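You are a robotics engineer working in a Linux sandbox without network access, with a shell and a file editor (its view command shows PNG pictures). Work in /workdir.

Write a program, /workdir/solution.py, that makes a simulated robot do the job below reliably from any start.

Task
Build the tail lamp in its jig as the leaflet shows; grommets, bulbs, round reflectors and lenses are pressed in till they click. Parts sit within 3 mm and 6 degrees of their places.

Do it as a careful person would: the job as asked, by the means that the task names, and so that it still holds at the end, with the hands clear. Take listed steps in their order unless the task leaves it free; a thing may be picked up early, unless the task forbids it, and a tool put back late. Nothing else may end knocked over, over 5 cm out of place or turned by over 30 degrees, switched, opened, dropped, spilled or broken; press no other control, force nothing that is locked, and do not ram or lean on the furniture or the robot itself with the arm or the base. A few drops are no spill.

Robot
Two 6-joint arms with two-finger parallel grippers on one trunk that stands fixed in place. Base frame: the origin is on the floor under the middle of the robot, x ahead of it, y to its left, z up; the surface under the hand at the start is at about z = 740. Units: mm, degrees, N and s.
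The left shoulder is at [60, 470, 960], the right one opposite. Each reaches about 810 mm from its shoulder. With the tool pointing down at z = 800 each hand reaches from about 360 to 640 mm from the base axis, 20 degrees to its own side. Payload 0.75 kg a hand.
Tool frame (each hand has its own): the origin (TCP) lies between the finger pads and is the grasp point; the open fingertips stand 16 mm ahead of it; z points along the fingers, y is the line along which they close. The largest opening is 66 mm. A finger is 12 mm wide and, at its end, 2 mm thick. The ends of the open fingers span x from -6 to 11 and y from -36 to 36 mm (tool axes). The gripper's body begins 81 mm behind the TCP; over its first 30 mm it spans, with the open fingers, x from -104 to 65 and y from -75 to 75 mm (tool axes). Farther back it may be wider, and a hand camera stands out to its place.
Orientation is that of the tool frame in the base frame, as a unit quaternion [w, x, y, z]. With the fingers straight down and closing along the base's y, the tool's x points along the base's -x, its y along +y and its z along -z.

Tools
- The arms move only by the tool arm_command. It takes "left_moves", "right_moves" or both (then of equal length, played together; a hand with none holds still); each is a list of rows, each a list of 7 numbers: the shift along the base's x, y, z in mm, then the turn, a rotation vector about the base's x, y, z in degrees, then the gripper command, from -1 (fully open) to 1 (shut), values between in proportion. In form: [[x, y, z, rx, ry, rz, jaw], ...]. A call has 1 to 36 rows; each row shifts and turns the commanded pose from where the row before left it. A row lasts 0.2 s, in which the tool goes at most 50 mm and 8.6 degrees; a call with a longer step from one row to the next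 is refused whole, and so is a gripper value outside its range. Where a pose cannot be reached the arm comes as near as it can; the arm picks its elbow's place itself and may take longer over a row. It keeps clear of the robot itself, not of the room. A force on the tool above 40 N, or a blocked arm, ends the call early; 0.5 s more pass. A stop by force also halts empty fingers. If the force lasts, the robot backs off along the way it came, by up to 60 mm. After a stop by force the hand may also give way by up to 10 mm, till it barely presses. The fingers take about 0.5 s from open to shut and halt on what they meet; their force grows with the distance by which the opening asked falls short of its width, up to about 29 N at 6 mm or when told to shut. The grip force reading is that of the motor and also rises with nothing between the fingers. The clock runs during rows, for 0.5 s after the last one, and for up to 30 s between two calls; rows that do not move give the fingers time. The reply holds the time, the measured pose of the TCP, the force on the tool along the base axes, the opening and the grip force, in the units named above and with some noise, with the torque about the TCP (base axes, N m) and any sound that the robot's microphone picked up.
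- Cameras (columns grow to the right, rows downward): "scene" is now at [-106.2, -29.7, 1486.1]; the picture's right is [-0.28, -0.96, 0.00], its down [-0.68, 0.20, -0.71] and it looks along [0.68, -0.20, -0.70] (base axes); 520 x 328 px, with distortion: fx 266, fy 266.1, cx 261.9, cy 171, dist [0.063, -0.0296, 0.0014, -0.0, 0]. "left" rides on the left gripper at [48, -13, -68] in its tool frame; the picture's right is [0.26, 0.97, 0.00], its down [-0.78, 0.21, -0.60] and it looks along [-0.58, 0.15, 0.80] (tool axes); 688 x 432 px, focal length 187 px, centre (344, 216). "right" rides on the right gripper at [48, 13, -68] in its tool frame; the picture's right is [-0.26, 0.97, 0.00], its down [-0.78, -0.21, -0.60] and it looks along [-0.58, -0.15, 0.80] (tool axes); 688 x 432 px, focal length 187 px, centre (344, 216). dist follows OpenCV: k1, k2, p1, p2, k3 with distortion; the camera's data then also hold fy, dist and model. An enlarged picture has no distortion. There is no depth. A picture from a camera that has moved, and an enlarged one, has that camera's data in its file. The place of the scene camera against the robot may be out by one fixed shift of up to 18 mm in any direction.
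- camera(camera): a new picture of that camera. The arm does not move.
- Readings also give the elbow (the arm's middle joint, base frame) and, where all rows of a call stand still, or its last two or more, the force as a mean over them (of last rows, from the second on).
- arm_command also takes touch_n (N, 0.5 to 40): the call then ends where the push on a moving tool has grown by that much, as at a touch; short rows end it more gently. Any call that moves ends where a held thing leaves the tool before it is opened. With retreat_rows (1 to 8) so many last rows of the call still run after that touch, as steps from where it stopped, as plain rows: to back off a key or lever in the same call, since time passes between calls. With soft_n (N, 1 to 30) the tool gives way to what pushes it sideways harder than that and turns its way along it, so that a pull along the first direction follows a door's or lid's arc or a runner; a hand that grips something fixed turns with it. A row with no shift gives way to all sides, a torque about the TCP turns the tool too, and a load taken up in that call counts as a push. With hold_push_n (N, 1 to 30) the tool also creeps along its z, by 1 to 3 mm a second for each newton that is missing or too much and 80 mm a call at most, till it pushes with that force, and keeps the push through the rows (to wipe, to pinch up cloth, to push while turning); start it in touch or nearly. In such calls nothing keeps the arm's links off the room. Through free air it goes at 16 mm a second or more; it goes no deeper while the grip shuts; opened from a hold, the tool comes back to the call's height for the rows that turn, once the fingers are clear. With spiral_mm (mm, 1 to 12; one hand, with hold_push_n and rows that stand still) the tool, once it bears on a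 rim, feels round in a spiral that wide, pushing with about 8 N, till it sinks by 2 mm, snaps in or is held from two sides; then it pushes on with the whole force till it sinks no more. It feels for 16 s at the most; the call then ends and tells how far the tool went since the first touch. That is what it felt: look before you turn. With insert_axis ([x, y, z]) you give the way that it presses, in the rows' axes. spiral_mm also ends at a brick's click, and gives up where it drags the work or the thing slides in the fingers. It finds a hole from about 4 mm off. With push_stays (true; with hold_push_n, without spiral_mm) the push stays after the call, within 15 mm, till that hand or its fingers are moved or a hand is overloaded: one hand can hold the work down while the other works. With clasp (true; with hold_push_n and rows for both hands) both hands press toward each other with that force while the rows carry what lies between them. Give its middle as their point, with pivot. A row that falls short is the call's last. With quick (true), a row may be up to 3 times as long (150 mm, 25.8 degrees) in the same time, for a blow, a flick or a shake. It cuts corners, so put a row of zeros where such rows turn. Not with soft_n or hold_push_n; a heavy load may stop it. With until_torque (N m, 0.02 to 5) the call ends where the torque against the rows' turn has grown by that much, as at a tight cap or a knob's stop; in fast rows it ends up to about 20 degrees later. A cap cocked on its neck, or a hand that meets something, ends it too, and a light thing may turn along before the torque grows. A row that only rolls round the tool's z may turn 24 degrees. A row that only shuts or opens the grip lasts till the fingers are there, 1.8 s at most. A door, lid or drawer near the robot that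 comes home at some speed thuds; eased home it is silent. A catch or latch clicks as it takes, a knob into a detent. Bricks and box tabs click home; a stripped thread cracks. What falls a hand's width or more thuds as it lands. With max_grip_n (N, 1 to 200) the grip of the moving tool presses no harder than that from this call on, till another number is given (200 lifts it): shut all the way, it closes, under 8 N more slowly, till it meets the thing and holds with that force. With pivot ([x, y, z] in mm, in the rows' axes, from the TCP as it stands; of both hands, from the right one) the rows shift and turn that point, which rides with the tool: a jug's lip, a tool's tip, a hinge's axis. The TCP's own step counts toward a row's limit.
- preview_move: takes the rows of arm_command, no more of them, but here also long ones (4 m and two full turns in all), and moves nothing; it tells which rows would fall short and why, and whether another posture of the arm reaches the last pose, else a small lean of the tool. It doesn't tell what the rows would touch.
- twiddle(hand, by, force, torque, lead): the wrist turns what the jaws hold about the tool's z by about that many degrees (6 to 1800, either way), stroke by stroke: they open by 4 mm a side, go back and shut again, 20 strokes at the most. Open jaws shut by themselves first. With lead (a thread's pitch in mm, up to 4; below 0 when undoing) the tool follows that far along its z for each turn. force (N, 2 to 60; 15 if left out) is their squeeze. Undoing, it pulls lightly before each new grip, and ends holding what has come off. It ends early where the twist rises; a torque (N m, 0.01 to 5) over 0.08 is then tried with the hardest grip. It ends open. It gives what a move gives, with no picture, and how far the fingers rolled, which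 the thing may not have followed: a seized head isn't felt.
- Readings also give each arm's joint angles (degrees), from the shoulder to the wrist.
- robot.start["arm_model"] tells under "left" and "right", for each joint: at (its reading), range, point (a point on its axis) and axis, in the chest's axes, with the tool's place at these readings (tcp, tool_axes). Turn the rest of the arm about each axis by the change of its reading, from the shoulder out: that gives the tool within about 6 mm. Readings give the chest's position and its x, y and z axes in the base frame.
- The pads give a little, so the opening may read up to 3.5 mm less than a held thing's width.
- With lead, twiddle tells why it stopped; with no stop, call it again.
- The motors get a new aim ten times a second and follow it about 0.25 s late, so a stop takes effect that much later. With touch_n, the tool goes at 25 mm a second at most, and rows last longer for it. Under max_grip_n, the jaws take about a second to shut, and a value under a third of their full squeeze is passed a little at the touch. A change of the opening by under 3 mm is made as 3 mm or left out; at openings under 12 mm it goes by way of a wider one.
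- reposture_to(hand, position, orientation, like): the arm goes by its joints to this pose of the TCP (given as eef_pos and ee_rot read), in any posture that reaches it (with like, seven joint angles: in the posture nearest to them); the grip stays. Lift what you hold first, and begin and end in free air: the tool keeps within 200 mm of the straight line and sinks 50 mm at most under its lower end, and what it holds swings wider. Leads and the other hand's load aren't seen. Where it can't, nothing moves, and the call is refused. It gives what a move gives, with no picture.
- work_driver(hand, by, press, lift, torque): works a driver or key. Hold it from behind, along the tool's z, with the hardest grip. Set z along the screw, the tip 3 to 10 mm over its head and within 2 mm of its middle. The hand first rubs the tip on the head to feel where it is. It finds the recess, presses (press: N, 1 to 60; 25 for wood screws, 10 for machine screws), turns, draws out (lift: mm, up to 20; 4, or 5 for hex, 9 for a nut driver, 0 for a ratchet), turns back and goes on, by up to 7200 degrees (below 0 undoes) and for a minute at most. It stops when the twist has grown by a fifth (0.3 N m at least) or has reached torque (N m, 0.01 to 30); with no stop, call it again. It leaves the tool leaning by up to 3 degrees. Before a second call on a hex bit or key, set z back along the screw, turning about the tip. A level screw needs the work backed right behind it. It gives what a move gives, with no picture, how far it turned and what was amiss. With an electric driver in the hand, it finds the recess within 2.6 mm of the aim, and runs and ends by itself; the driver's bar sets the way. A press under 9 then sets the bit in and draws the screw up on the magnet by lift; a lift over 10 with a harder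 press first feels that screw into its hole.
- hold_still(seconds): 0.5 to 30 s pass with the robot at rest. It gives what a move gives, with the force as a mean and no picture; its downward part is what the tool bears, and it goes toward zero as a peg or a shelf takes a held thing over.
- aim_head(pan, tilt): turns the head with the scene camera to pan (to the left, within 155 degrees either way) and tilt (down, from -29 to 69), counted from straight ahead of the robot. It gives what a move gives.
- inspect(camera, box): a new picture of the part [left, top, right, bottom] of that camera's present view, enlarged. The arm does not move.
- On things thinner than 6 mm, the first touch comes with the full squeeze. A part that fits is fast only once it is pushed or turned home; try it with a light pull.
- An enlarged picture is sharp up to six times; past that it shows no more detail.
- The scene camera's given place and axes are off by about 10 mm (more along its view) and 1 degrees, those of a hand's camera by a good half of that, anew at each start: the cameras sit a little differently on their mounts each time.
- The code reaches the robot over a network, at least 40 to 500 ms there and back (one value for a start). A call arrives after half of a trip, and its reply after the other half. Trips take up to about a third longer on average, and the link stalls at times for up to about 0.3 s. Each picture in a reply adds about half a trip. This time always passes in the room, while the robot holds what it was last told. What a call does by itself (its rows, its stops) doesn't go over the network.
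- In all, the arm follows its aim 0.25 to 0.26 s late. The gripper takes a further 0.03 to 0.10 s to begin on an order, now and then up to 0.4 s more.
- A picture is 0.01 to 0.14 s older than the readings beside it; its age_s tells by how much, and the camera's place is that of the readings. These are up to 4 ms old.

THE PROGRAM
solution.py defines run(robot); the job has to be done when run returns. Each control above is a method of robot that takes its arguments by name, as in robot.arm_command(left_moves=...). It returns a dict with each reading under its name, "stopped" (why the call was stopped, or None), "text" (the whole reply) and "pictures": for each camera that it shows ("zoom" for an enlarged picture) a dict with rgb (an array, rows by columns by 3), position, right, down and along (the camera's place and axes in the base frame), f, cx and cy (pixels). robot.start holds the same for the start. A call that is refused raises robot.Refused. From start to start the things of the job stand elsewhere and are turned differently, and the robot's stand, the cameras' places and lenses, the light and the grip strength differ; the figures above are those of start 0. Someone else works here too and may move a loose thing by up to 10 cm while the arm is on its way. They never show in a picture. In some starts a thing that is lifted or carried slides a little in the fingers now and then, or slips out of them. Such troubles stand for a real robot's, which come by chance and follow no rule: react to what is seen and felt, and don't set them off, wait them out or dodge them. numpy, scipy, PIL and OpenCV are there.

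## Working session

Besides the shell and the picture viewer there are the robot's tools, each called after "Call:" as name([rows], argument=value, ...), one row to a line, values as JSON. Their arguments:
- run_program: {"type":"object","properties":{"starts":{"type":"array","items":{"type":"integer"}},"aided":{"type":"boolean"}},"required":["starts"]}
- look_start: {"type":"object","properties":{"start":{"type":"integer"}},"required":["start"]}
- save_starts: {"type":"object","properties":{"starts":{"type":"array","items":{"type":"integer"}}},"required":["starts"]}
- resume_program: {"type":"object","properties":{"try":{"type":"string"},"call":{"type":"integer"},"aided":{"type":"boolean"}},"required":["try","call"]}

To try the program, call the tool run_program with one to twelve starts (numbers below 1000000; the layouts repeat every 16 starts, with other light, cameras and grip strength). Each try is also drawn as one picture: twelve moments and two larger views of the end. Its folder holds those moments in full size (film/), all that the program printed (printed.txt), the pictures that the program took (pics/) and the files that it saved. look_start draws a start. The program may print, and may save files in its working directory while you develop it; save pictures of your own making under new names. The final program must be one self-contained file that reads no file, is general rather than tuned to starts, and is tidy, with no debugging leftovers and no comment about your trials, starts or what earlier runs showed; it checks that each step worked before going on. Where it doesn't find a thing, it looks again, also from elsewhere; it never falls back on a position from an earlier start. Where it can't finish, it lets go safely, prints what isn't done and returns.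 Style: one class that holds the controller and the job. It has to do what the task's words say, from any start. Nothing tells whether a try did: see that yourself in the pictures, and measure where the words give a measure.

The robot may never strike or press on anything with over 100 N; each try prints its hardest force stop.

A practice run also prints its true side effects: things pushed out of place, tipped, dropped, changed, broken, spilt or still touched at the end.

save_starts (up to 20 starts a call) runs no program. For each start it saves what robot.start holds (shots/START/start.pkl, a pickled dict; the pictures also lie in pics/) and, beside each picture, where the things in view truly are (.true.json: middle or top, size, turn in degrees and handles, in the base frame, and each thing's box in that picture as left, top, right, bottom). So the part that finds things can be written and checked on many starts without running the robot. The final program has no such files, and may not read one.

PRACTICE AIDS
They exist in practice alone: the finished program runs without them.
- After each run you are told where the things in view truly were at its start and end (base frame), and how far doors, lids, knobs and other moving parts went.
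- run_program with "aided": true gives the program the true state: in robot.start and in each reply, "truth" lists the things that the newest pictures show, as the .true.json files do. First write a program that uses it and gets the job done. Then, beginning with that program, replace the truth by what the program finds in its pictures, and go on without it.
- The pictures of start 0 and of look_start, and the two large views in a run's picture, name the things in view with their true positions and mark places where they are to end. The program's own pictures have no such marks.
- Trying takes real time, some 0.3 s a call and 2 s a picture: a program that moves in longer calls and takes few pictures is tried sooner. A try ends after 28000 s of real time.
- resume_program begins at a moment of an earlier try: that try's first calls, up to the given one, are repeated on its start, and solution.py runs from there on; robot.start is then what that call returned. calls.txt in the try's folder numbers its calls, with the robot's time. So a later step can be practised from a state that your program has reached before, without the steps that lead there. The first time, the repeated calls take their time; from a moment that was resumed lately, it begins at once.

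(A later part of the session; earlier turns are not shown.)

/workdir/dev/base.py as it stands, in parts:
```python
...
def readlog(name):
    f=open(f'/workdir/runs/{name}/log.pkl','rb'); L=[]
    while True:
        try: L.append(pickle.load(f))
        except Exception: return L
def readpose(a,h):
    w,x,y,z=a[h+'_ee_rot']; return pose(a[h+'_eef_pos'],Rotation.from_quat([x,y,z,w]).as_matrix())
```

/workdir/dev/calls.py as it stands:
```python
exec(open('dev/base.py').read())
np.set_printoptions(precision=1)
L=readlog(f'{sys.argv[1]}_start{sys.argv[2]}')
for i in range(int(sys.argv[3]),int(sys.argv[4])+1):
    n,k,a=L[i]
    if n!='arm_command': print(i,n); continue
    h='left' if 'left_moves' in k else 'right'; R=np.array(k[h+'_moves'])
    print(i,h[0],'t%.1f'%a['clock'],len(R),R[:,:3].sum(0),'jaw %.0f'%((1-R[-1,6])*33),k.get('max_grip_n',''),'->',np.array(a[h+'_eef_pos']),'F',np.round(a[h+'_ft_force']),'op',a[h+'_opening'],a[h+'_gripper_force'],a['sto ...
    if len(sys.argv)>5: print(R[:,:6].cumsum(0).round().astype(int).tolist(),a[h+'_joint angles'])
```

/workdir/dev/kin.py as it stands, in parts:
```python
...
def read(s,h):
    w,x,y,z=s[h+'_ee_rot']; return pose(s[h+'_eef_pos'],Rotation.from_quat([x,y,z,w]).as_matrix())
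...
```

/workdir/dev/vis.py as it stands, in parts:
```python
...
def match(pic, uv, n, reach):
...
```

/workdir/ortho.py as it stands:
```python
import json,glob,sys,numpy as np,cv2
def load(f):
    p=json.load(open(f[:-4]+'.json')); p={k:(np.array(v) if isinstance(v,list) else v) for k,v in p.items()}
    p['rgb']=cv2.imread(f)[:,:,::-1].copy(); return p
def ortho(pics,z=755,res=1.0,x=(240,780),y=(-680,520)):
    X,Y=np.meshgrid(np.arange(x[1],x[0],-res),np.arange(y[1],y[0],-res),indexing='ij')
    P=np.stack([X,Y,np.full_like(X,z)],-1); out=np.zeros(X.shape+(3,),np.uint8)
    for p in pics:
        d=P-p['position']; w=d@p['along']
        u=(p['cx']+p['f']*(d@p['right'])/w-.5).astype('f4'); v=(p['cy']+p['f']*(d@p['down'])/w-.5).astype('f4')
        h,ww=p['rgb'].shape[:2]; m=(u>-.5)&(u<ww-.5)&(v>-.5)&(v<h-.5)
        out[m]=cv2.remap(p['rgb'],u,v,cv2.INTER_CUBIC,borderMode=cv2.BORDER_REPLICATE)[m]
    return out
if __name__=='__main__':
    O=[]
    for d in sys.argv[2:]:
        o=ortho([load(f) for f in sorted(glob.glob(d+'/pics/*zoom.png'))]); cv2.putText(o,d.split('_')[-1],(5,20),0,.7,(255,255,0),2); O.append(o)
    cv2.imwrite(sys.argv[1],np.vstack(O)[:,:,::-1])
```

```bash
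cd /workdir && cat > dev/lg.py <<'E'
# lg.py RUN START [from to] [v]: compact log
import sys,re
a=sys.argv; lo,hi=(int(a[3]),int(a[4])) if len(a)>4 else (0,1e9); v='v' in a[3:]; n=0; out=''
for l in open(f'/workdir/runs/{a[1]}_start{a[2]}/dbg.txt'):
    l=re.sub(r' sd \[.*','',l.strip()); l=re.sub(r' +',' ',l).replace('[ ','[').replace(' ]',']'); l=re.sub(r'(\d)\.([ \]])',r'\1\2',l).replace('-0 ','0 ').replace('-0]','0]').replace('innov ','').replace('array','')
    m=re.match(r'(see|rec|grip|hover|F\d+|SETBACK|STATE|survey|PRESS|!!) (\d+)',l); n=int(m.group(2)) if m else n
    if not lo<=n<=hi or l=='?' or (l.startswith('see') and not v): continue
    if l.startswith('STATE'): out+='\n@%d'%n; continue
    if re.match(r'F\d',l):
        m=re.match(r'(F\d+) \d+ (\[.*?\]) (\S+) (\[.*?\]) (\S+) ?(C?)',l); l=m.group(1)+m.group(2)+(m.group(3)+m.group(4)+m.group(5) if v else '')+m.group(6)
    out+=('\n' if re.match('TAKE|SETBACK|PRESS|hover|!!|END|Trace|File',l) else ' ')+l[:170]
print(out)
E
python3 dev/lg.py 021 8 40 400
```

```text
 grip 41 51.9 33.3 F16[405.5 -138.2 754.4] F16[390.1 -118.2 755.6] F15[392.4 -114.5 755.1] F15[392.8 -113.7 754.9] F16[392.4 -111.3 755.3] F16[391.9 -107.9 755.4] F17[387.6 -96.4 756] F16[384.1 -88.3 756.2] F16[382.6 -80.8 756.4] F16[381.9 -77.4 756.5] F16[379.8 -71 756.8] F16[377.8 -64.9 757.2] F16[375.6 -58.5 757.2] F16[372.2 -52 757.3]
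@59 EXAM housing [486 193 762] lean 0 cost 0.7 left housing est-true [-3.9 1.6 -0.3] yaw -81.0/-81.0 tilt 0.2/0
TAKE housing left cost 0.7 gtilt 23 slant 22 seat [0 0] stop None grip 71 55.4 32.7
hover 79 [-0.3 -0.8 14.7] F3[-1.9 1 7.4] F5[-1.6 0.9 4.7] F8[-1.3 0.6 4.4] F10[-1.4 0.6 4.2] DONE housing tries 1 t=193
@89 EXAM grommet [374 -449 757] lean 0 cost 0.2 right rec 92 grommet sc 0.76 m 1.09 lean 0 moved [0.3 -0.4 -0.1]
TAKE grommet right cost -0.0 gtilt 15 slant 15 seat [92 48] stop None grip 101 19.6 6.5
hover 110 [-0.6 0 11.2] F3[1.3 -0.6 4] F5[0.7 -0.8 4.1] F8[0.7 0 1.3] F10[0.6 -0.2 -1.9]
SETBACK 116 the grommet has turned in the fingers F2[471.5 -224 748.8] survey 135 missing ['white bulb']
@135 EXAM grommet [473 -224 748] lean 1 cost 0.3 right rec 137 grommet sc 0.71 m 1.07 lean 1 moved [-1 -0.3 0.1]
TAKE grommet right cost -0.0 gtilt 15 slant 14 seat [92 48] stop None grip 143 19.6 5.4
hover 152 [-0.4 -0.5 9.3] F3[-1.7 -0.5 4.2] F5[-0.5 -0.3 3.7] F8[0 -0.6 1.5] F10[-0.4 -1.7 -0.7]
PRESS 162 [-0.2 -2.8 4.5] 28.3 F4[490.2 -0.9 784.6] F10[490 -1.4 785] F16[490 -1.4 784.5] F22[489.7 -1.8 784.6] F26[489.6 -2 784.3] F30[489.6 -2 784.3] F34[489.5 -2.3 784.4]
PRESS 176 [0.1 -3.2 4.7] 29.8 F4[487.5 -2.8 789.5] F10[486.6 -6 787.6] F16[486.6 -6.5 787.3] F22[486.8 -5.7 786.1] F26[483.6 -7.5 780] F30[484 -7.7 779.4]C DONE grommet tries 1 C t=374
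@189 EXAM grommet [303 -554 757] lean 1 cost 0.3 right rec 191 grommet sc 0.71 m 1.11 lean 0 moved [0.3 0.3 0.3]
TAKE grommet right cost 0.3 gtilt -7 slant 7 seat [0 48] stop None grip 200 0.0 20.5
SETBACK 200 the fingers did not close on the grommet survey 212 missing ['white bulb']
@212 EXAM grommet [302 -554 757] lean 1 cost 0.3 right rec 214 grommet sc 0.69 m 1.09 lean 0 moved [0.5 0 0]
TAKE grommet right cost 0.3 gtilt -7 slant 7 seat [0 48] stop None grip 223 19.4 7.0
hover 233 [-0.1 1.5 12.3] F3[1.1 -0.2 5.7] F5[-0.3 -1.2 3.9] F8[-0.1 -1.3 1.7] F10[0.3 -1.4 0.5]
PRESS 243 [-0.1 -0.1 1.1] 0.2 F4[395.9 -3.4 782.7] F10[396 -3.9 782.7] F16[395.8 -4 782.7] F22[395.7 -4.3 782.2] F26[395.6 -3.9 781.7]C DONE grommet tries 1 C t=486
@252 EXAM grommet [306 -465 757] lean 1 cost 0.4 right rec 254 grommet sc 0.72 m 1.13 lean 0 moved [0.5 -0.1 -0.1]
TAKE grommet right cost 0.4 gtilt -7 slant 7 seat [-92 48] stop None grip 259 19.1 6.3
hover 267 [-0.1 0.4 11] F3[0 -0.2 5.7] F5[-0.4 -1.2 2.1] F8[-0.2 -0.8 1.8] F10[-0.2 -0.7 1.7]
PRESS 277 [0.1 0.1 1.2] 0.1 F4[304.2 -3.2 782.7] F10[304.3 -3.2 782.5] F16[304.6 -3.7 782] F22[304.3 -3.3 781.4]C DONE grommet tries 1 C t=541
@286 EXAM collar [454 -356 762] lean 1 cost 0.4 right rec 288 collar sc 0.59 m 0.84 lean 0 moved [-0.2 -0.4 -0.7] collar est-true [-3 0.9 -0.2] yaw 1.3/-179.0 tilt 0.2/0
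TAKE collar right cost -0.0 gtilt 7 slant 7 seat [0 48] stop None grip 294 16.5 33.0
SETBACK 294 the fingers did not close on the collar survey 306 missing ['white bulb']
@306 EXAM collar [456 -356 761] lean 1 cost 0.4 right rec 308 collar sc 0.57 m 0.83 lean 1 moved [-0.8 0.1 0] collar est-true [-3 1.4 -0.2] yaw -1.4/-173.0 tilt 0.5/0
TAKE collar right cost -0.0 gtilt 7 slant 7 seat [0 48] stop None grip 316 11.4 32.8
hover 325 [0.2 0.4 17.6] F3[0.1 0.7 10.4] F5[0.1 0.6 8.2] F8[0.1 0.6 5.6] F10[0.1 0.5 4.3] F14[0.1 0.6 4.3]
PRESS 336 [0.4 1 3] 5.5 F4[394.7 -10 791.4] F8[395 -9.8 791.3] F12[394.9 -9.9 791.3] F14[395.1 -9.8 791.3]
PRESS 345 [0.6 1 2.5] 5.3 F4[395.4 -9 791.3] F8[395.4 -9 791.3] F12[395.5 -8.9 791.2] F14[395.5 -9 791.2] DONE collar tries 1 t=663
@354 EXAM collar [259 -336 761] lean 0 cost 0.4 right rec 356 collar sc 0.11 m -0.16 lean 108 moved [7.7 -3.8 -2.2]
SETBACK 356 the collar is not where it was seen survey 366 missing ['white bulb']
@366 EXAM collar [258 -428 761] lean 0 cost 1.5 right rec 368 collar sc 0.69 m 0.97 lean 0 moved [0.1 -0.2 -0.1] collar est-true [-2.1 0.6 -0.1] yaw -1.5/-22.0 tilt 0.1/0
TAKE collar right cost 0.6 gtilt -22 slant 22 seat [92 48] stop None grip 377 11.9 32.8
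hover 386 [-0.5 0.5 17.8] F3[0 -1 13] F5[-0.1 -1.5 9.6] F8[-0.2 -1.9 3.7] F10[0.1 -1.8 1.2] F14[0.3 -2 1] DONE collar tries 1 t=743
@397 EXAM collar [272 -398 757] lean 71 cost 1.8 right rec 399 collar sc 0.64 m 0.67 lean 68 moved [0.2 -0.5 0.1] collar est-true [-2 0.3 -0.2] yaw -165.9/67.0 tilt 68.3/70
TAKE collar right cost 1.6 gtilt 30 slant 38 seat [-92 48] stop None
```

```bash
cd /workdir && python3 dev/lg.py 021 8 397 470 v | cut -c1-330;  python3 dev/calls.py 021 8 402 408; python3 dev/calls.py 021 8 194 200; cd runs/021_start8/o; ls | awk -F_ '$1>=308 && $1<=430' | grep -i coll | tr '\n' ' '
```

```text
 see 397 housing sc 0.67 [0.7 0 -0.9 0.2 -0.3 0.1] see 397 collar sc 0.86 [-0.2 -0.8 -1.3 -0.7 -1.2 -0.4] see 397 collar sc 0.87 [-0.2 -0.8 -1.3 -0.8 -1.2 3.4] DONE collar tries 1 t=743
@397 EXAM collar [272 -398 757] lean 71 cost 1.8 right see 399 bulb tray sc 0.56 [0 1.9 0.4 0.5 -1.1 -0.1] rec 399 collar sc 0.64 m 0.67 lean 68 moved [0.2 -0.5 0.1] collar est-true [-2 0.3 -0.2] yaw -165.9/67.0 tilt 68.3/70
TAKE collar right cost 1.6 gtilt 30 slant 38 seat [-92 48] stop None see 401 collar sc 0.62 [-0.3 0.8 -0.7 2.5 0 -3.8] see 401 collar sc 0.60 [-0.4 0.2 -0.9 2.1 0.2 -2.7] grip 408 0.0 26.0
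SETBACK 408 the fingers did not close on the collar survey 420 missing ['white bulb']
@420 EXAM collar [272 -398 757] lean 70 cost 1.9 right see 422 bulb tray sc 0.63 [0.3 0.1 2.1 0 -1.3 -0.1] rec 422 collar sc 0.64 m 0.70 lean 68 moved [0.6 -0.4 0.2] collar est-true [-1.8 0.3 -0.3] yaw -165.0/67.0 tilt 68.2/70
TAKE collar right cost 1.5 gtilt 30 slant 38 seat [-92 48] stop None see 424 collar sc 0.58 [0.1 0.9 -0.4 2.4 0.3 -5.6] see 424 collar sc 0.60 [0 0.3 -0.6 1.8 0.3 -2.7] grip 431 0.0 25.7
SETBACK 431 the fingers did not close on the collar survey 443 missing ['white bulb']
@443 EXAM collar [272 -398 757] lean 70 cost 1.8 right see 445 bulb tray sc 0.45 [-0.3 1.4 -0.6 0.4 -0.5 0] rec 445 collar sc 0.63 m 0.63 lean 69 moved [0.3 -0.5 0.1] collar est-true [-1.9 0.1 -0.3] yaw -163.6/67.0 tilt 68.7/70
TAKE collar right cost 1.8 gtilt 30 slant 39 seat [-92 48] stop None see 447 collar sc 0.64 [-0.1 1 -0.3 2.2 -0.4 -3.2] see 447 collar sc 0.63 [-0.2 0.4 -0.5 1.6 -0.3 -3.9] grip 454 0.0 25.2
SETBACK 454 the fingers did not close on the collar survey 466 missing ['white bulb']
@466 EXAM collar [272 -398 757] lean 70 cost 1.8 right see 468 bulb tray sc 0.52 [0 1.1 1.6 0.3 -1.3 0.1] rec 468 collar sc 0.63 m 0.63 lean 68 moved [0.3 -0.5 0.1] collar est-true [-2 0.2 -0.2] yaw -164.3/67.0 tilt 68.4/70
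TAKE collar right cost 1.5 gtilt 30 slant 38 seat [-92 48] stop None see 470 collar sc 0.62 [-0.1 0.9 0.1 2.2 -0.1 -3.6] see 470 collar sc 0.62 [-0.1 0.8 0 2.5 -0.3 -5.5]
402 r t760.6 3 [  2.6   3.3 -17.2] jaw 22  -> [ 266.9 -380.8  792.9] F [-1. -1.  1.] op 22.0 0.0  
403 r t762.1 3 [ 0.3  0.1 -0.4] jaw 22  -> [ 266.4 -381.1  792.5] F [-1. -2.  2.] op 22.0 0.1  
404 r t763.6 3 [ 0.3  0.1 -0.4] jaw 22  -> [ 266.3 -380.9  792.9] F [-1. -1.  1.] op 22.0 0.1  
405 r t765.0 4 [  0.9   0.8 -16.1] jaw 22  -> [ 265.5 -381.1  792. ] F [ 2.  3. -3.] op 22.0 0.0  
406 r t766.6 4 [ 0.3  0.1 -0.4] jaw 22  -> [ 264.3 -382.9  793.9] F [-1. -2.  2.] op 22.0 0.1  
407 r t768.3 4 [ 0.3  0.1 -0.4] jaw 22  -> [ 263.7 -383.3  795.3] F [-2. -2.  2.] op 22.0 0.0  
408 r t769.9 3 [0. 0. 0.] jaw 0 200 -> [ 264.1 -382.8  794.9] F [-2. -1.  2.] op 0.0 26.0  
194 r t384.2 4 [ -0.1  -0.1 -19.7] jaw 31  -> [ 307.9 -556.8  793.6] F [-1.  0.  2.] op 30.8 0.0  
195 r t385.5 2 [ 0.3  0.2 -0.3] jaw 31  -> [ 308.2 -556.5  792.5] F [-1.  1.  2.] op 30.8 0.0  
196 r t386.7 2 [-0.2 -1.  -0.3] jaw 31  -> [ 308.2 -556.4  792.2] F [-3.  0.  2.] op 30.8 0.1  
197 r t388.2 3 [ -0.2  -0.3 -10.5] jaw 31  -> [ 309.8 -557.   782.1] F [-2.  0.  0.] op 30.8 0.1  
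198 r t389.4 2 [ 0.1  0.2 -0.3] jaw 31  -> [ 309.8 -557.   782.1] F [-1. -0.  2.] op 30.8 0.1  
199 r t390.6 2 [-0.   0.  -0.3] jaw 31  -> [ 310.1 -557.1  781.3] F [-0.  1.  3.] op 30.8 0.0  
200 r t393.5 3 [0. 0. 0.] jaw 0 8 -> [ 309.5 -556.9  781. ] F [-2.  0.  2.] op 0.0 20.5  
0308_Rcollar.jpg 0310_collar.jpg 0310_collarW.jpg 0319_collar.jpg 0319_collarW.jpg 0322_collar.jpg 0322_collarW.jpg 0332_collar.jpg 0332_collarW.jpg 0336_collar.jpg 0336_collarW.jpg 0345_collar.jpg 0345_collarW.jpg 0354_collar.jpg 0354_collarW.jpg 0356_Rcollar.jpg 0368_Rcollar.jpg 0370_collar.jpg 0370_collarW.jpg 0380_collar.jpg 0380_collarW.jpg 0383_collar.jpg 0383_collarW.jpg 0393_collar.jpg 0393_collarW.jpg 0397_collar.jpg 0397_collarW.jpg 0399_Rcollar.jpg 0401_collar.jpg 0401_collarW.jpg 0422_Rcollar.jpg 0424_collar.jpg 0424_collarW.jpg 
```

```bash
cd /workdir && python3 - <<'E'
exec(open('dev/base.py').read())
import re,collections
for s in (2,7,8):
    L=readlog(f'021_start{s}'); C=collections.Counter()
    for i,(n,k,a) in enumerate(L):
        if n=='arm_command':
            ex=[x for x in a if not re.match('left_|right_|clock|chest|head|text|truth|pictures|stopped',x)]
            for x in ex:
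                C[x]+=1
                if x!='heard' and C[x]<12: h='left' if 'left_moves' in k else 'right'; T=readpose(a,h); print(s,i,x,str(a[x])[:230],T[:3,3].round(),T[:3,2],T[:3,0],a[h+'_joint angles'])
    print(C)
print(L[405][2]['text'][-700:]); print(L[199][2]['right_joint angles'],L[405][2]['right_joint angles'])
E
```

```text
2 1 left joints allow a turn about the tool's z of [120.0, -220.0] [ 200.  621. 1059.] [ 0.    0.01 -1.  ] [-1.  0. -0.] [-46.7, -29.6, 0.0, 118.1, -0.4, 90.9, -46.7]
2 2 right joints allow a turn about the tool's z of [200.0, -150.0] [ 247. -560. 1080.] [ 0. -0. -1.] [-1.  0. -0.] [-25.5, -28.5, 0.0, 113.2, -0.2, 95.3, -25.5]
2 12 left joints allow a turn about the tool's z of [170.0, -170.0] [392. -18. 878.] [ 0.15 -0.22 -0.97] [-0.52  0.81 -0.26] [55.8, 42.5, 0.0, 61.1, -0.1, 61.3, -1.4]
2 15 left joints allow a turn about the tool's z of [210.0, -130.0] [485. 207. 863.] [-0.02 -0.02 -1.  ] [-1.   -0.1   0.02] [31.1, 35.1, 0.0, 76.0, 1.7, 69.4, 35.9]
2 18 left joints allow a turn about the tool's z of [120.0, -230.0] [437. -16. 898.] [-0.02 -0.52 -0.85] [-0.02  0.85 -0.52] [45.2, 42.9, 0.0, 60.8, 27.0, 56.7, -55.4]
2 20 left joints allow a turn about the tool's z of [120.0, -220.0] [557. 271. 889.] [ 0.24 -0.37 -0.9 ] [-0.53  0.73 -0.44] [15.6, 28.5, 0.0, 86.4, 23.0, 47.7, -52.0]
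2 22 left joints allow a turn about the tool's z of [220.0, -120.0] [335. -49. 871.] [ 0.14 -0.07 -0.99] [-0.95  0.26 -0.15] [64.0, 49.2, 0.0, 48.9, -5.8, 75.0, 49.7]
2 24 left joints allow a turn about the tool's z of [120.0, -220.0] [ 199.  618. 1057.] [ 0.03 -0.01 -1.  ] [-1.   -0.03 -0.03] [-48.4, -30.2, 0.0, 118.7, 1.6, 90.7, -46.9]
2 25 right joints allow a turn about the tool's z of [170.0, -170.0] [ 372. -156.  877.] [ 0.17  0.18 -0.97] [-0.66 -0.7  -0.25] [44.9, 15.8, 0.0, 106.8, 0.9, 42.7, -2.5]
2 28 right joints allow a turn about the tool's z of [210.0, -130.0] [ 360. -496.  858.] [-0.03 -0.02 -1.  ] [-0.83 -0.56  0.04] [-3.9, 4.2, 0.0, 127.0, -2.0, 50.5, -37.0]
2 31 right joints allow a turn about the tool's z of [100.0, -250.0] [ 352. -114.  895.] [ 0.49  0.08 -0.87] [-0.86 -0.13 -0.49] [60.1, 15.9, 0.0, 107.2, -34.5, 42.5, 74.5]
2 33 right joints allow a turn about the tool's z of [100.0, -250.0] [ 357. -406.  886.] [ 0.38 -0.18 -0.91] [-0.81  0.4  -0.42] [24.5, -8.0, 0.0, 139.4, -33.0, 36.6, 75.3]
2 35 right joints allow a turn about the tool's z of [220.0, -120.0] [ 429. -179.  871.] [-0.    0.15 -0.99] [-0.11 -0.98 -0.15] [35.3, 25.8, 0.0, 91.0, 8.0, 58.6, -52.2]
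2 37 right joints allow a turn about the tool's z of [110.0, -230.0] [404. -72. 811.] [-0.   -0.02 -1.  ] [-0.99  0.13  0.  ] [49.4, 45.2, 0.0, 68.2, -0.8, 67.9, 56.9]
2 39 right joints allow a turn about the tool's z of [110.0, -230.0] [404. -72. 791.] [-0.   -0.02 -1.  ] [-0.99  0.13  0.  ] [49.4, 46.9, 0.0, 68.9, -0.8, 65.3, 57.1]
2 40 right joints allow a turn about the tool's z of [110.0, -230.0] [404. -73. 765.] [-0.   -0.02 -1.  ] [-0.99  0.13  0.  ] [49.4, 49.6, 0.0, 69.3, -0.8, 62.3, 57.1]
2 41 right joints allow a turn about the tool's z of [110.0, -230.0] [404. -74. 764.] [-0.   -0.03 -1.  ] [-0.99  0.13  0.  ] [49.4, 49.6, 0.0, 69.4, -1.0, 62.4, 57.2]
2 42 right joints allow a turn about the tool's z of [120.0, -230.0] [401. -69. 765.] [-0.03 -0.01 -1.  ] [-0.99  0.13  0.03] [49.2, 50.0, 0.0, 68.4, 1.2, 63.2, 55.9]
2 51 left joints allow a turn about the tool's z of [90.0, -250.0] [593. 302. 867.] [ 0.04 -0.37 -0.93] [-0.09  0.92 -0.37] [10.1, 42.5, 0.0, 64.8, 22.7, 67.9, -81.9]
2 53 left joints allow a turn about the tool's z of [100.0, -250.0] [598. 203. 822.] [ 0.04 -0.41 -0.91] [-0.1   0.91 -0.41] [19.3, 52.9, 0.0, 54.3, 24.4, 64.3, -73.6]
2 55 left joints allow a turn about the tool's z of [100.0, -250.0] [599. 203. 804.] [ 0.04 -0.41 -0.91] [-0.1   0.91 -0.41] [19.3, 54.6, 0.0, 54.7, 24.7, 62.2, -74.7]
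2 56 left joints allow a turn about the tool's z of [100.0, -250.0] [598. 203. 804.] [ 0.04 -0.41 -0.91] [-0.1   0.91 -0.41] [19.3, 54.6, 0.0, 54.7, 25.0, 62.3, -74.7]
2 282 stops so far 1, the hardest at 60 N [ 362. -372.  808.] [-0.36  0.2  -0.91] [-0.56  0.73  0.38] [8.9, 24.0, 0.0, 113.2, 16.2, 63.7, 49.4]
2 283 stops so far 1, the hardest at 60 N [ 364. -371.  808.] [-0.37  0.19 -0.91] [-0.57  0.73  0.38] [9.1, 24.1, 0.0, 112.7, 15.9, 64.0, 49.8]
2 284 stops so far 1, the hardest at 60 N [ 365. -371.  809.] [-0.36  0.19 -0.91] [-0.56  0.73  0.38] [9.2, 24.1, 0.0, 112.7, 16.1, 64.0, 49.8]
2 285 stops so far 1, the hardest at 60 N [ 370. -369.  850.] [-0.35  0.19 -0.92] [-0.57  0.73  0.37] [9.4, 19.3, 0.0, 110.3, 15.1, 70.3, 52.2]
2 286 stops so far 1, the hardest at 60 N [ 250. -555. 1084.] [-0.01 -0.01 -1.  ] [-1.    0.06  0.01] [-23.4, -28.0, 0.0, 112.2, -0.8, 96.4, -20.0]
2 295 stops so far 1, the hardest at 60 N [ 567. -286.  821.] [ 0.12 -0.35 -0.93] [-0.26  0.89 -0.37] [27.8, 48.6, 0.0, 62.2, -22.3, 73.7, 108.2]
2 297 stops so far 1, the hardest at 60 N [ 602. -342.  802.] [ 0.12 -0.39 -0.91] [-0.21  0.89 -0.41] [21.6, 53.4, 0.0, 57.4, -25.1, 72.8, 106.3]
2 299 stops so far 1, the hardest at 60 N [ 602. -342.  782.] [ 0.12 -0.39 -0.91] [-0.21  0.89 -0.41] [21.7, 55.5, 0.0, 57.4, -25.5, 71.1, 107.1]
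2 300 stops so far 1, the hardest at 60 N [ 601. -342.  782.] [ 0.12 -0.39 -0.91] [-0.22  0.89 -0.41] [21.7, 55.5, 0.0, 57.4, -25.4, 71.2, 106.7]
2 301 stops so far 1, the hardest at 60 N [ 601. -342.  781.] [ 0.12 -0.39 -0.91] [-0.22  0.89 -0.41] [21.7, 55.5, 0.0, 57.6, -25.3, 71.0, 106.7]
2 302 stops so far 1, the hardest at 60 N [ 600. -342.  770.] [ 0.12 -0.39 -0.91] [-0.22  0.89 -0.41] [21.7, 56.5, 0.0, 58.0, -25.6, 69.7, 107.4]
Counter({"right joints allow a turn about the tool's z of": 250, 'stops so far': 79, "left joints allow a turn about the tool's z of": 33})
7 1 left joints allow a turn about the tool's z of [120.0, -220.0] [ 199.  620. 1058.] [ 0.    0.01 -1.  ] [-1.  0.  0.] [-46.7, -29.7, 0.0, 118.2, -0.5, 91.1, -46.8]
7 2 right joints allow a turn about the tool's z of [200.0, -150.0] [ 248. -560. 1081.] [ 0.01 -0.01 -1.  ] [-1.    0.   -0.01] [-25.4, -28.7, 0.0, 113.3, -0.1, 95.0, -25.4]
7 12 left joints allow a turn about the tool's z of [170.0, -170.0] [463.   0. 876.] [ 0.17 -0.2  -0.97] [-0.61  0.75 -0.26] [49.4, 50.4, 0.0, 46.6, -0.1, 67.9, -1.2]
7 15 left joints allow a turn about the tool's z of [210.0, -130.0] [431. 272. 874.] [ 0.    0.03 -1.  ] [-0.99 -0.13 -0.01] [28.8, 20.5, 0.0, 98.7, -1.8, 61.4, 37.2]
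7 18 left joints allow a turn about the tool's z of [120.0, -220.0] [514.  10. 901.] [ 0.06 -0.48 -0.87] [-0.08  0.87 -0.49] [39.5, 52.1, 0.0, 42.0, 21.3, 65.4, -50.5]
7 20 left joints allow a turn about the tool's z of [110.0, -230.0] [498. 350. 898.] [ 0.27 -0.31 -0.91] [-0.56  0.72 -0.41] [8.6, 14.4, 0.0, 106.8, 23.6, 42.4, -58.5]
7 22 left joints allow a turn about the tool's z of [220.0, -120.0] [400. -19. 881.] [ 0.19 -0.02 -0.98] [-0.97  0.16 -0.19] [58.1, 51.6, 0.0, 42.7, -8.7, 78.9, 50.0]
7 24 left joints allow a turn about the tool's z of [130.0, -220.0] [ 198.  627. 1059.] [-0.01  0.03 -1.  ] [-1.   -0.03  0.01] [-47.0, -28.8, 0.0, 117.6, -1.7, 90.8, -45.4]
7 25 right joints allow a turn about the tool's z of [170.0, -170.0] [ 453. -134.  879.] [ 0.19  0.17 -0.97] [-0.72 -0.64 -0.26] [40.3, 27.9, 0.0, 86.8, 0.7, 50.5, -2.0]
7 28 right joints allow a turn about the tool's z of [210.0, -130.0] [ 397. -402.  857.] [-0.02  0.01 -1.  ] [-0.64 -0.76  0.01] [10.9, 10.6, 0.0, 118.0, 1.0, 52.6, -39.6]
7 31 right joints allow a turn about the tool's z of [110.0, -230.0] [454. -86. 898.] [ 0.47  0.05 -0.88] [-0.88 -0.09 -0.47] [51.2, 30.3, 0.0, 82.2, -25.8, 49.9, 58.9]
7 33 right joints allow a turn about the tool's z of [110.0, -240.0] [ 379. -326.  884.] [ 0.39 -0.07 -0.92] [-0.9   0.16 -0.4 ] [33.4, -0.1, 0.0, 130.0, -28.0, 36.3, 64.3]
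7 35 right joints allow a turn about the tool's z of [220.0, -120.0] [ 511. -152.  876.] [ 0.    0.19 -0.98] [-0.14 -0.97 -0.19] [31.9, 40.5, 0.0, 64.5, 10.0, 69.3, -53.3]
7 37 right joints allow a turn about the tool's z of [300.0, -40.0] [489. -83. 814.] [ 0.11  0.01 -0.99] [ 0.99 -0.09  0.1 ] [43.3, 51.9, 0.0, 54.6, -4.1, 68.6, -130.1]
7 39 right joints allow a turn about the tool's z of [300.0, -40.0] [491. -82. 796.] [ 0.11  0.01 -0.99] [ 0.99 -0.09  0.11] [43.3, 53.8, 0.0, 54.6, -4.4, 66.5, -129.9]
7 40 right joints allow a turn about the tool's z of [300.0, -40.0] [489. -82. 794.] [ 0.11  0.   -0.99] [ 0.99 -0.09  0.11] [43.5, 54.0, 0.0, 54.6, -4.4, 66.9, -129.9]
7 41 right joints allow a turn about the tool's z of [300.0, -40.0] [488. -82. 793.] [ 0.1   0.01 -1.  ] [ 0.99 -0.09  0.1 ] [43.5, 54.1, 0.0, 54.6, -4.0, 67.0, -130.1]
7 42 right joints allow a turn about the tool's z of [300.0, -40.0] [488. -83. 766.] [ 0.09 -0.   -1.  ] [ 0.99 -0.09  0.09] [43.4, 57.0, 0.0, 54.2, -4.3, 65.1, -129.7]
7 67 left joints allow a turn about the tool's z of [280.0, -60.0] [482. 179. 876.] [ 0.17  0.31 -0.94] [-0.4  -0.85 -0.35] [42.3, 39.9, 0.0, 67.4, -20.3, 78.6, 112.1]
7 69 left joints allow a turn about the tool's z of [290.0, -50.0] [551. 280. 819.] [ 0.    0.13 -0.99] [ 0.08 -0.99 -0.13] [23.8, 45.8, 0.0, 65.4, -7.2, 71.9, 120.8]
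7 71 left joints allow a turn about the tool's z of [290.0, -50.0] [551. 279. 799.] [-0.    0.13 -0.99] [ 0.08 -0.99 -0.13] [23.8, 47.7, 0.0, 66.2, -7.3, 69.4, 121.3]
7 72 left joints allow a turn about the tool's z of [290.0, -50.0] [551. 279. 774.] [-0.    0.13 -0.99] [ 0.08 -0.99 -0.13] [23.9, 50.2, 0.0, 66.5, -7.4, 66.6, 121.7]
7 559 right hand out of reach, approached as far as the arm can row 7 (row 7: the arm would meet the robot's body; short by 8.0 mm and 1.0 degrees) [ 230. -143.  814.] [-0.01  0.07 -1.  ] [-0.46 -0.88 -0.06] [61.4, 17.5, 0.0, 118.4, 3.4, 40.6, -3.8]
Counter({"right joints allow a turn about the tool's z of": 313, "left joints allow a turn about the tool's z of": 48, 'heard': 2, 'right hand out of reach, approached as far as the arm can': 1})
8 1 left joints allow a turn about the tool's z of [120.0, -220.0] [ 199.  618. 1060.] [ 0.    0.02 -1.  ] [-1.  0. -0.] [-46.1, -30.3, 0.0, 118.2, -0.6, 91.3, -46.3]
8 2 right joints allow a turn about the tool's z of [200.0, -150.0] [ 250. -561. 1081.] [ 0. -0. -1.] [-1. -0. -0.] [-25.5, -28.1, 0.0, 112.6, -0.1, 95.3, -25.7]
8 12 left joints allow a turn about the tool's z of [170.0, -170.0] [377. -70. 878.] [ 0.14 -0.23 -0.96] [-0.47  0.84 -0.26] [59.6, 52.5, 0.0, 42.2, -0.3, 69.9, -1.1]
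8 15 left joints allow a turn about the tool's z of [210.0, -130.0] [384. 203. 881.] [ 0.    0.01 -1.  ] [-1.    0.04 -0.  ] [39.8, 19.7, 0.0, 98.5, -0.7, 62.1, 38.1]
8 18 left joints allow a turn about the tool's z of [120.0, -220.0] [419. -63. 911.] [-0.02 -0.49 -0.87] [ 0.04  0.87 -0.49] [50.1, 49.8, 0.0, 44.9, 21.8, 64.3, -48.6]
8 20 left joints allow a turn about the tool's z of [120.0, -230.0] [459. 262. 902.] [ 0.2  -0.36 -0.91] [-0.44  0.8  -0.42] [20.6, 13.1, 0.0, 108.0, 23.5, 42.2, -56.0]
8 22 left joints allow a turn about the tool's z of [220.0, -120.0] [310. -78. 886.] [ 0.18 -0.06 -0.98] [-0.93  0.3  -0.19] [68.1, 53.7, 0.0, 37.8, -8.0, 81.5, 50.8]
8 24 left joints allow a turn about the tool's z of [130.0, -210.0] [ 205.  624. 1059.] [-0.    0.03 -1.  ] [-1.   -0.05 -0.  ] [-45.8, -28.7, 0.0, 117.3, -1.1, 90.4, -43.0]
8 25 right joints allow a turn about the tool's z of [170.0, -170.0] [ 363. -228.  875.] [ 0.19  0.16 -0.97] [-0.74 -0.63 -0.25] [38.3, 7.6, 0.0, 119.4, 0.8, 38.8, -2.6]
8 28 right joints allow a turn about the tool's z of [210.0, -130.0] [ 325. -506.  856.] [ 0.   -0.03 -1.  ] [-0.82 -0.57  0.02] [-6.5, -2.0, 0.0, 135.5, -2.2, 46.4, -39.7]
8 31 right joints allow a turn about the tool's z of [90.0, -250.0] [ 356. -178.  889.] [ 0.51  0.05 -0.86] [-0.86 -0.04 -0.51] [55.4, 9.4, 0.0, 118.8, -39.2, 38.1, 80.7]
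8 33 right joints allow a turn about the tool's z of [90.0, -250.0] [ 324. -411.  880.] [ 0.4  -0.16 -0.9 ] [-0.81  0.39 -0.43] [26.4, -13.8, 0.0, 146.9, -34.9, 34.3, 78.5]
8 35 right joints allow a turn about the tool's z of [230.0, -120.0] [ 425. -253.  866.] [ 0.03  0.16 -0.99] [-0.2  -0.97 -0.16] [27.3, 18.5, 0.0, 104.3, 9.0, 51.8, -56.1]
8 37 right joints allow a turn about the tool's z of [110.0, -230.0] [ 413. -143.  811.] [ 0.   -0.01 -1.  ] [-0.97  0.25 -0.  ] [43.0, 36.3, 0.0, 85.0, -0.5, 58.9, 57.7]
8 39 right joints allow a turn about the tool's z of [110.0, -230.0] [ 413. -143.  792.] [ 0.01 -0.01 -1.  ] [-0.97  0.26 -0.01] [43.0, 38.3, 0.0, 85.6, -0.6, 56.1, 58.2]
8 40 right joints allow a turn about the tool's z of [110.0, -230.0] [ 414. -143.  766.] [ 0.01 -0.01 -1.  ] [-0.97  0.26 -0.01] [43.0, 41.2, 0.0, 85.8, -0.6, 53.0, 58.2]
8 41 right joints allow a turn about the tool's z of [110.0, -230.0] [ 414. -143.  766.] [ 0.   -0.01 -1.  ] [-0.97  0.26 -0.01] [43.0, 41.2, 0.0, 85.8, -0.7, 53.1, 58.2]
8 42 right joints allow a turn about the tool's z of [110.0, -230.0] [ 413. -139.  766.] [-0.01  0.   -1.  ] [-0.97  0.26  0.01] [42.9, 41.7, 0.0, 84.8, 0.7, 54.0, 57.6]
8 61 left joints allow a turn about the tool's z of [110.0, -230.0] [481. 285. 885.] [ 0.04 -0.07 -1.  ] [-0.19  0.98 -0.08] [22.3, 23.7, 0.0, 91.4, 3.5, 61.3, -58.2]
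8 63 left joints allow a turn about the tool's z of [100.0, -240.0] [497. 192. 816.] [ 0.07 -0.37 -0.92] [-0.17  0.91 -0.38] [25.7, 35.2, 0.0, 89.3, 25.7, 44.6, -70.2]
8 65 left joints allow a turn about the tool's z of [100.0, -240.0] [498. 193. 796.] [ 0.07 -0.37 -0.93] [-0.18  0.91 -0.38] [25.6, 37.6, 0.0, 89.4, 26.6, 42.6, -71.5]
8 66 left joints allow a turn about the tool's z of [100.0, -240.0] [498. 193. 796.] [ 0.07 -0.37 -0.93] [-0.18  0.91 -0.38] [25.6, 37.7, 0.0, 89.1, 26.6, 42.8, -71.6]
8 167 right hand out of reach, approached as far as the arm can row 3 (row 3: joint 2 at its end (1 is at the shoulder); short by 5.0 mm and 1.0 degrees) [492.   1. 796.] [ 0.1   0.16 -0.98] [-0.23 -0.96 -0.18] [46.8, 69.6, 0.0, 23.5, 2.4, 76.2, -30.2]
8 172 right hand out of reach, approached as far as the arm can row 1 (row 1: joint 2 at its end (1 is at the shoulder); short by 4.0 mm and 1.0 degrees) [491.  -0. 796.] [ 0.11  0.16 -0.98] [-0.22 -0.96 -0.18] [46.9, 68.0, 0.0, 26.8, 1.9, 74.3, -30.4]
8 402 right hand out of reach, approached as far as the arm can row 1 (row 1: the arm would meet the robot's body; short by 10.0 mm and 1.0 degrees) [ 267. -381.  793.] [ 0.21 -0.59 -0.78] [ 0.13 -0.78  0.62] [51.5, 18.1, 0.0, 139.6, -41.7, 53.2, -15.6]
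8 405 right hand out of reach, approached as far as the arm can row 2 (row 2: the arm would meet the robot's body; short by 9.0 mm and 0.0 degrees) [ 266. -381.  792.] [ 0.21 -0.58 -0.79] [ 0.13 -0.78  0.61] [51.5, 18.0, 0.0, 139.9, -41.6, 52.6, -15.7]
8 607 right hand out of reach, approached as far as the arm can row 12 (row 12: the arm would meet the robot's body; short by 8.0 mm and 5.0 degrees) [ 270. -410.  813.] [ 0.2  -0.56 -0.81] [ 0.63 -0.56  0.54] [45.4, 10.3, 0.0, 144.3, -43.1, 51.7, -53.0]
8 609 right hand out of reach, approached as far as the arm can row 4 (row 4: the arm would meet the robot's body; short by 8.0 mm and 3.0 degrees) [ 268. -423.  808.] [ 0.12 -0.58 -0.8 ] [ 0.65 -0.56  0.51] [41.7, 12.0, 0.0, 143.3, -40.4, 52.7, -58.8]
8 612 right hand out of reach, approached as far as the arm can row 7 (row 7: the arm would meet the robot's body; short by 9.0 mm and 3.0 degrees) [ 267. -432.  802.] [ 0.08 -0.59 -0.81] [ 0.65 -0.59  0.49] [39.1, 13.4, 0.0, 143.1, -39.6, 52.0, -60.2]
8 628 the right wrist leant on something, up to 31 N  [ 263. -632. 1132.] [ 0.28  0.46 -0.84] [-0.93 -0.07 -0.35] [-60.0, -12.1, 0.0, 95.6, 30.5, 110.6, -61.9]
8 628 stops so far 1 [ 263. -632. 1132.] [ 0.28  0.46 -0.84] [-0.93 -0.07 -0.35] [-60.0, -12.1, 0.0, 95.6, 30.5, 110.6, -61.9]
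8 629 the right wrist leant on something, up to 9 N  [ 262. -632. 1165.] [ 0.29  0.45 -0.85] [-0.93 -0.07 -0.35] [-60.0, -11.4, 0.0, 88.3, 31.4, 115.7, -58.2]
8 629 stops so far 1 [ 262. -632. 1165.] [ 0.29  0.45 -0.85] [-0.93 -0.07 -0.35] [-60.0, -11.4, 0.0, 88.3, 31.4, 115.7, -58.2]
8 630 stops so far 1 [ 245. -560. 1083.] [ 0.02 -0.04 -1.  ] [-1.    0.05 -0.02] [-24.2, -30.0, 0.0, 113.6, -1.8, 94.6, -21.5]
8 639 stops so far 1 [ 329. -438.  826.] [-0.04  0.06 -1.  ] [ 0.69 -0.72 -0.07] [4.0, 4.7, 0.0, 135.1, 5.7, 42.4, -134.4]
8 641 right hand out of reach, approached as far as the arm can row 10 (row 10: the arm would meet the robot's body; short by 5.0 mm and 5.0 degrees) [ 265. -411.  799.] [ 0.16 -0.47 -0.87] [ 0.62 -0.64  0.46] [41.5, 9.5, 0.0, 146.2, -40.8, 44.8, -55.1]
8 641 stops so far 1 [ 265. -411.  799.] [ 0.16 -0.47 -0.87] [ 0.62 -0.64  0.46] [41.5, 9.5, 0.0, 146.2, -40.8, 44.8, -55.1]
8 643 right hand out of reach, approached as far as the arm can row 4 (row 4: the arm would meet the robot's body; short by 9.0 mm and 6.0 degrees) [ 262. -423.  788.] [ 0.05 -0.48 -0.88] [ 0.64 -0.66  0.39] [36.6, 12.6, 0.0, 144.8, -36.5, 44.1, -62.9]
8 643 stops so far 1 [ 262. -423.  788.] [ 0.05 -0.48 -0.88] [ 0.64 -0.66  0.39] [36.6, 12.6, 0.0, 144.8, -36.5, 44.1, -62.9]
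8 644 stops so far 1 [ 262. -423.  785.] [ 0.05 -0.48 -0.88] [ 0.64 -0.65  0.4 ] [36.8, 13.4, 0.0, 144.9, -37.2, 43.7, -62.0]
8 645 stops so far 1 [ 262. -424.  785.] [ 0.05 -0.48 -0.88] [ 0.64 -0.66  0.4 ] [36.6, 13.4, 0.0, 144.7, -36.9, 44.0, -62.4]
8 646 right hand out of reach, approached as far as the arm can row 6 (row 6: the arm would meet the robot's body; short by 6.0 mm and 4.0 degrees) [ 261. -428.  774.] [ 0.   -0.46 -0.89] [ 0.64 -0.68  0.36] [33.9, 15.6, 0.0, 144.2, -35.2, 42.1, -65.1]
8 646 stops so far 1 [ 261. -428.  774.] [ 0.   -0.46 -0.89] [ 0.64 -0.68  0.36] [33.9, 15.6, 0.0, 144.2, -35.2, 42.1, -65.1]
8 647 stops so far 1 [ 259. -428.  773.] [-0.01 -0.47 -0.88] [ 0.65 -0.68  0.35] [33.9, 16.1, 0.0, 144.2, -34.8, 42.2, -65.5]
8 648 stops so far 1 [ 260. -428.  774.] [ 0.   -0.46 -0.89] [ 0.64 -0.68  0.35] [34.0, 15.5, 0.0, 144.4, -35.1, 41.9, -65.0]
8 662 the right forearm leant on something, up to 35 N  [ 257. -628. 1076.] [ 0.52  0.5  -0.69] [-0.77 -0.08 -0.64] [-70.1, -15.3, 0.0, 115.1, 42.0, 99.8, -85.8]
8 663 the right forearm leant on something, up to 12 N  [ 258. -628. 1111.] [ 0.53  0.49 -0.69] [-0.76 -0.09 -0.64] [-70.1, -16.2, 0.0, 109.1, 43.1, 104.6, -81.7]
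Counter({"right joints allow a turn about the tool's z of": 408, "left joints allow a turn about the tool's z of": 31, 'stops so far': 19, 'right hand out of reach, approached as far as the arm can': 10, 'heard': 3, 'the right wrist leant on something, up to 31 N': 1, 'the right wrist leant on something, up to 9 N': 1, 'the right forearm leant on something, up to 35 N': 1, 'the right forearm leant on something, up to 12 N': 1})
 -29.2, 0.0, 116.8, -0.7, 91.4, -44.4]
left_elbow: [-5.0, 401.1, 1251.1]
right_eef_pos: [265.5, -381.1, 792.0]
right_ee_rot: [0.168, 0.734, -0.595, 0.281]
right_ft_force: [2.4, 2.6, -2.9]
right_moment: [0.03, 0.04, -0.07]
right_opening: 22.0
right_gripper_force: 0.0
right_joint angles: [51.5, 18.0, 0.0, 139.9, -41.6, 52.6, -15.7]
right_elbow: [153.0, -353.0, 1227.0]
right hand out of reach, approached as far as the arm can: row 2 (row 2: the arm would meet the robot's body; short by 9.0 mm and 0.0 degrees)
right joints allow a turn about the tool's z of: [0.0, -10.0]
chest position: [0.1, -0.0, 959.9]
chest axes: [[1.0, 0.0, 0.0], [0.0, 1.0, 0.0], [0.0, 0.0, 1.0]]
head pan, tilt: [0.0, 51.9]
[-18.8, 14.1, 0.0, 134.6, -0.9, 37.5, 4.8] [51.5, 18.0, 0.0, 139.9, -41.6, 52.6, -15.7]
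```

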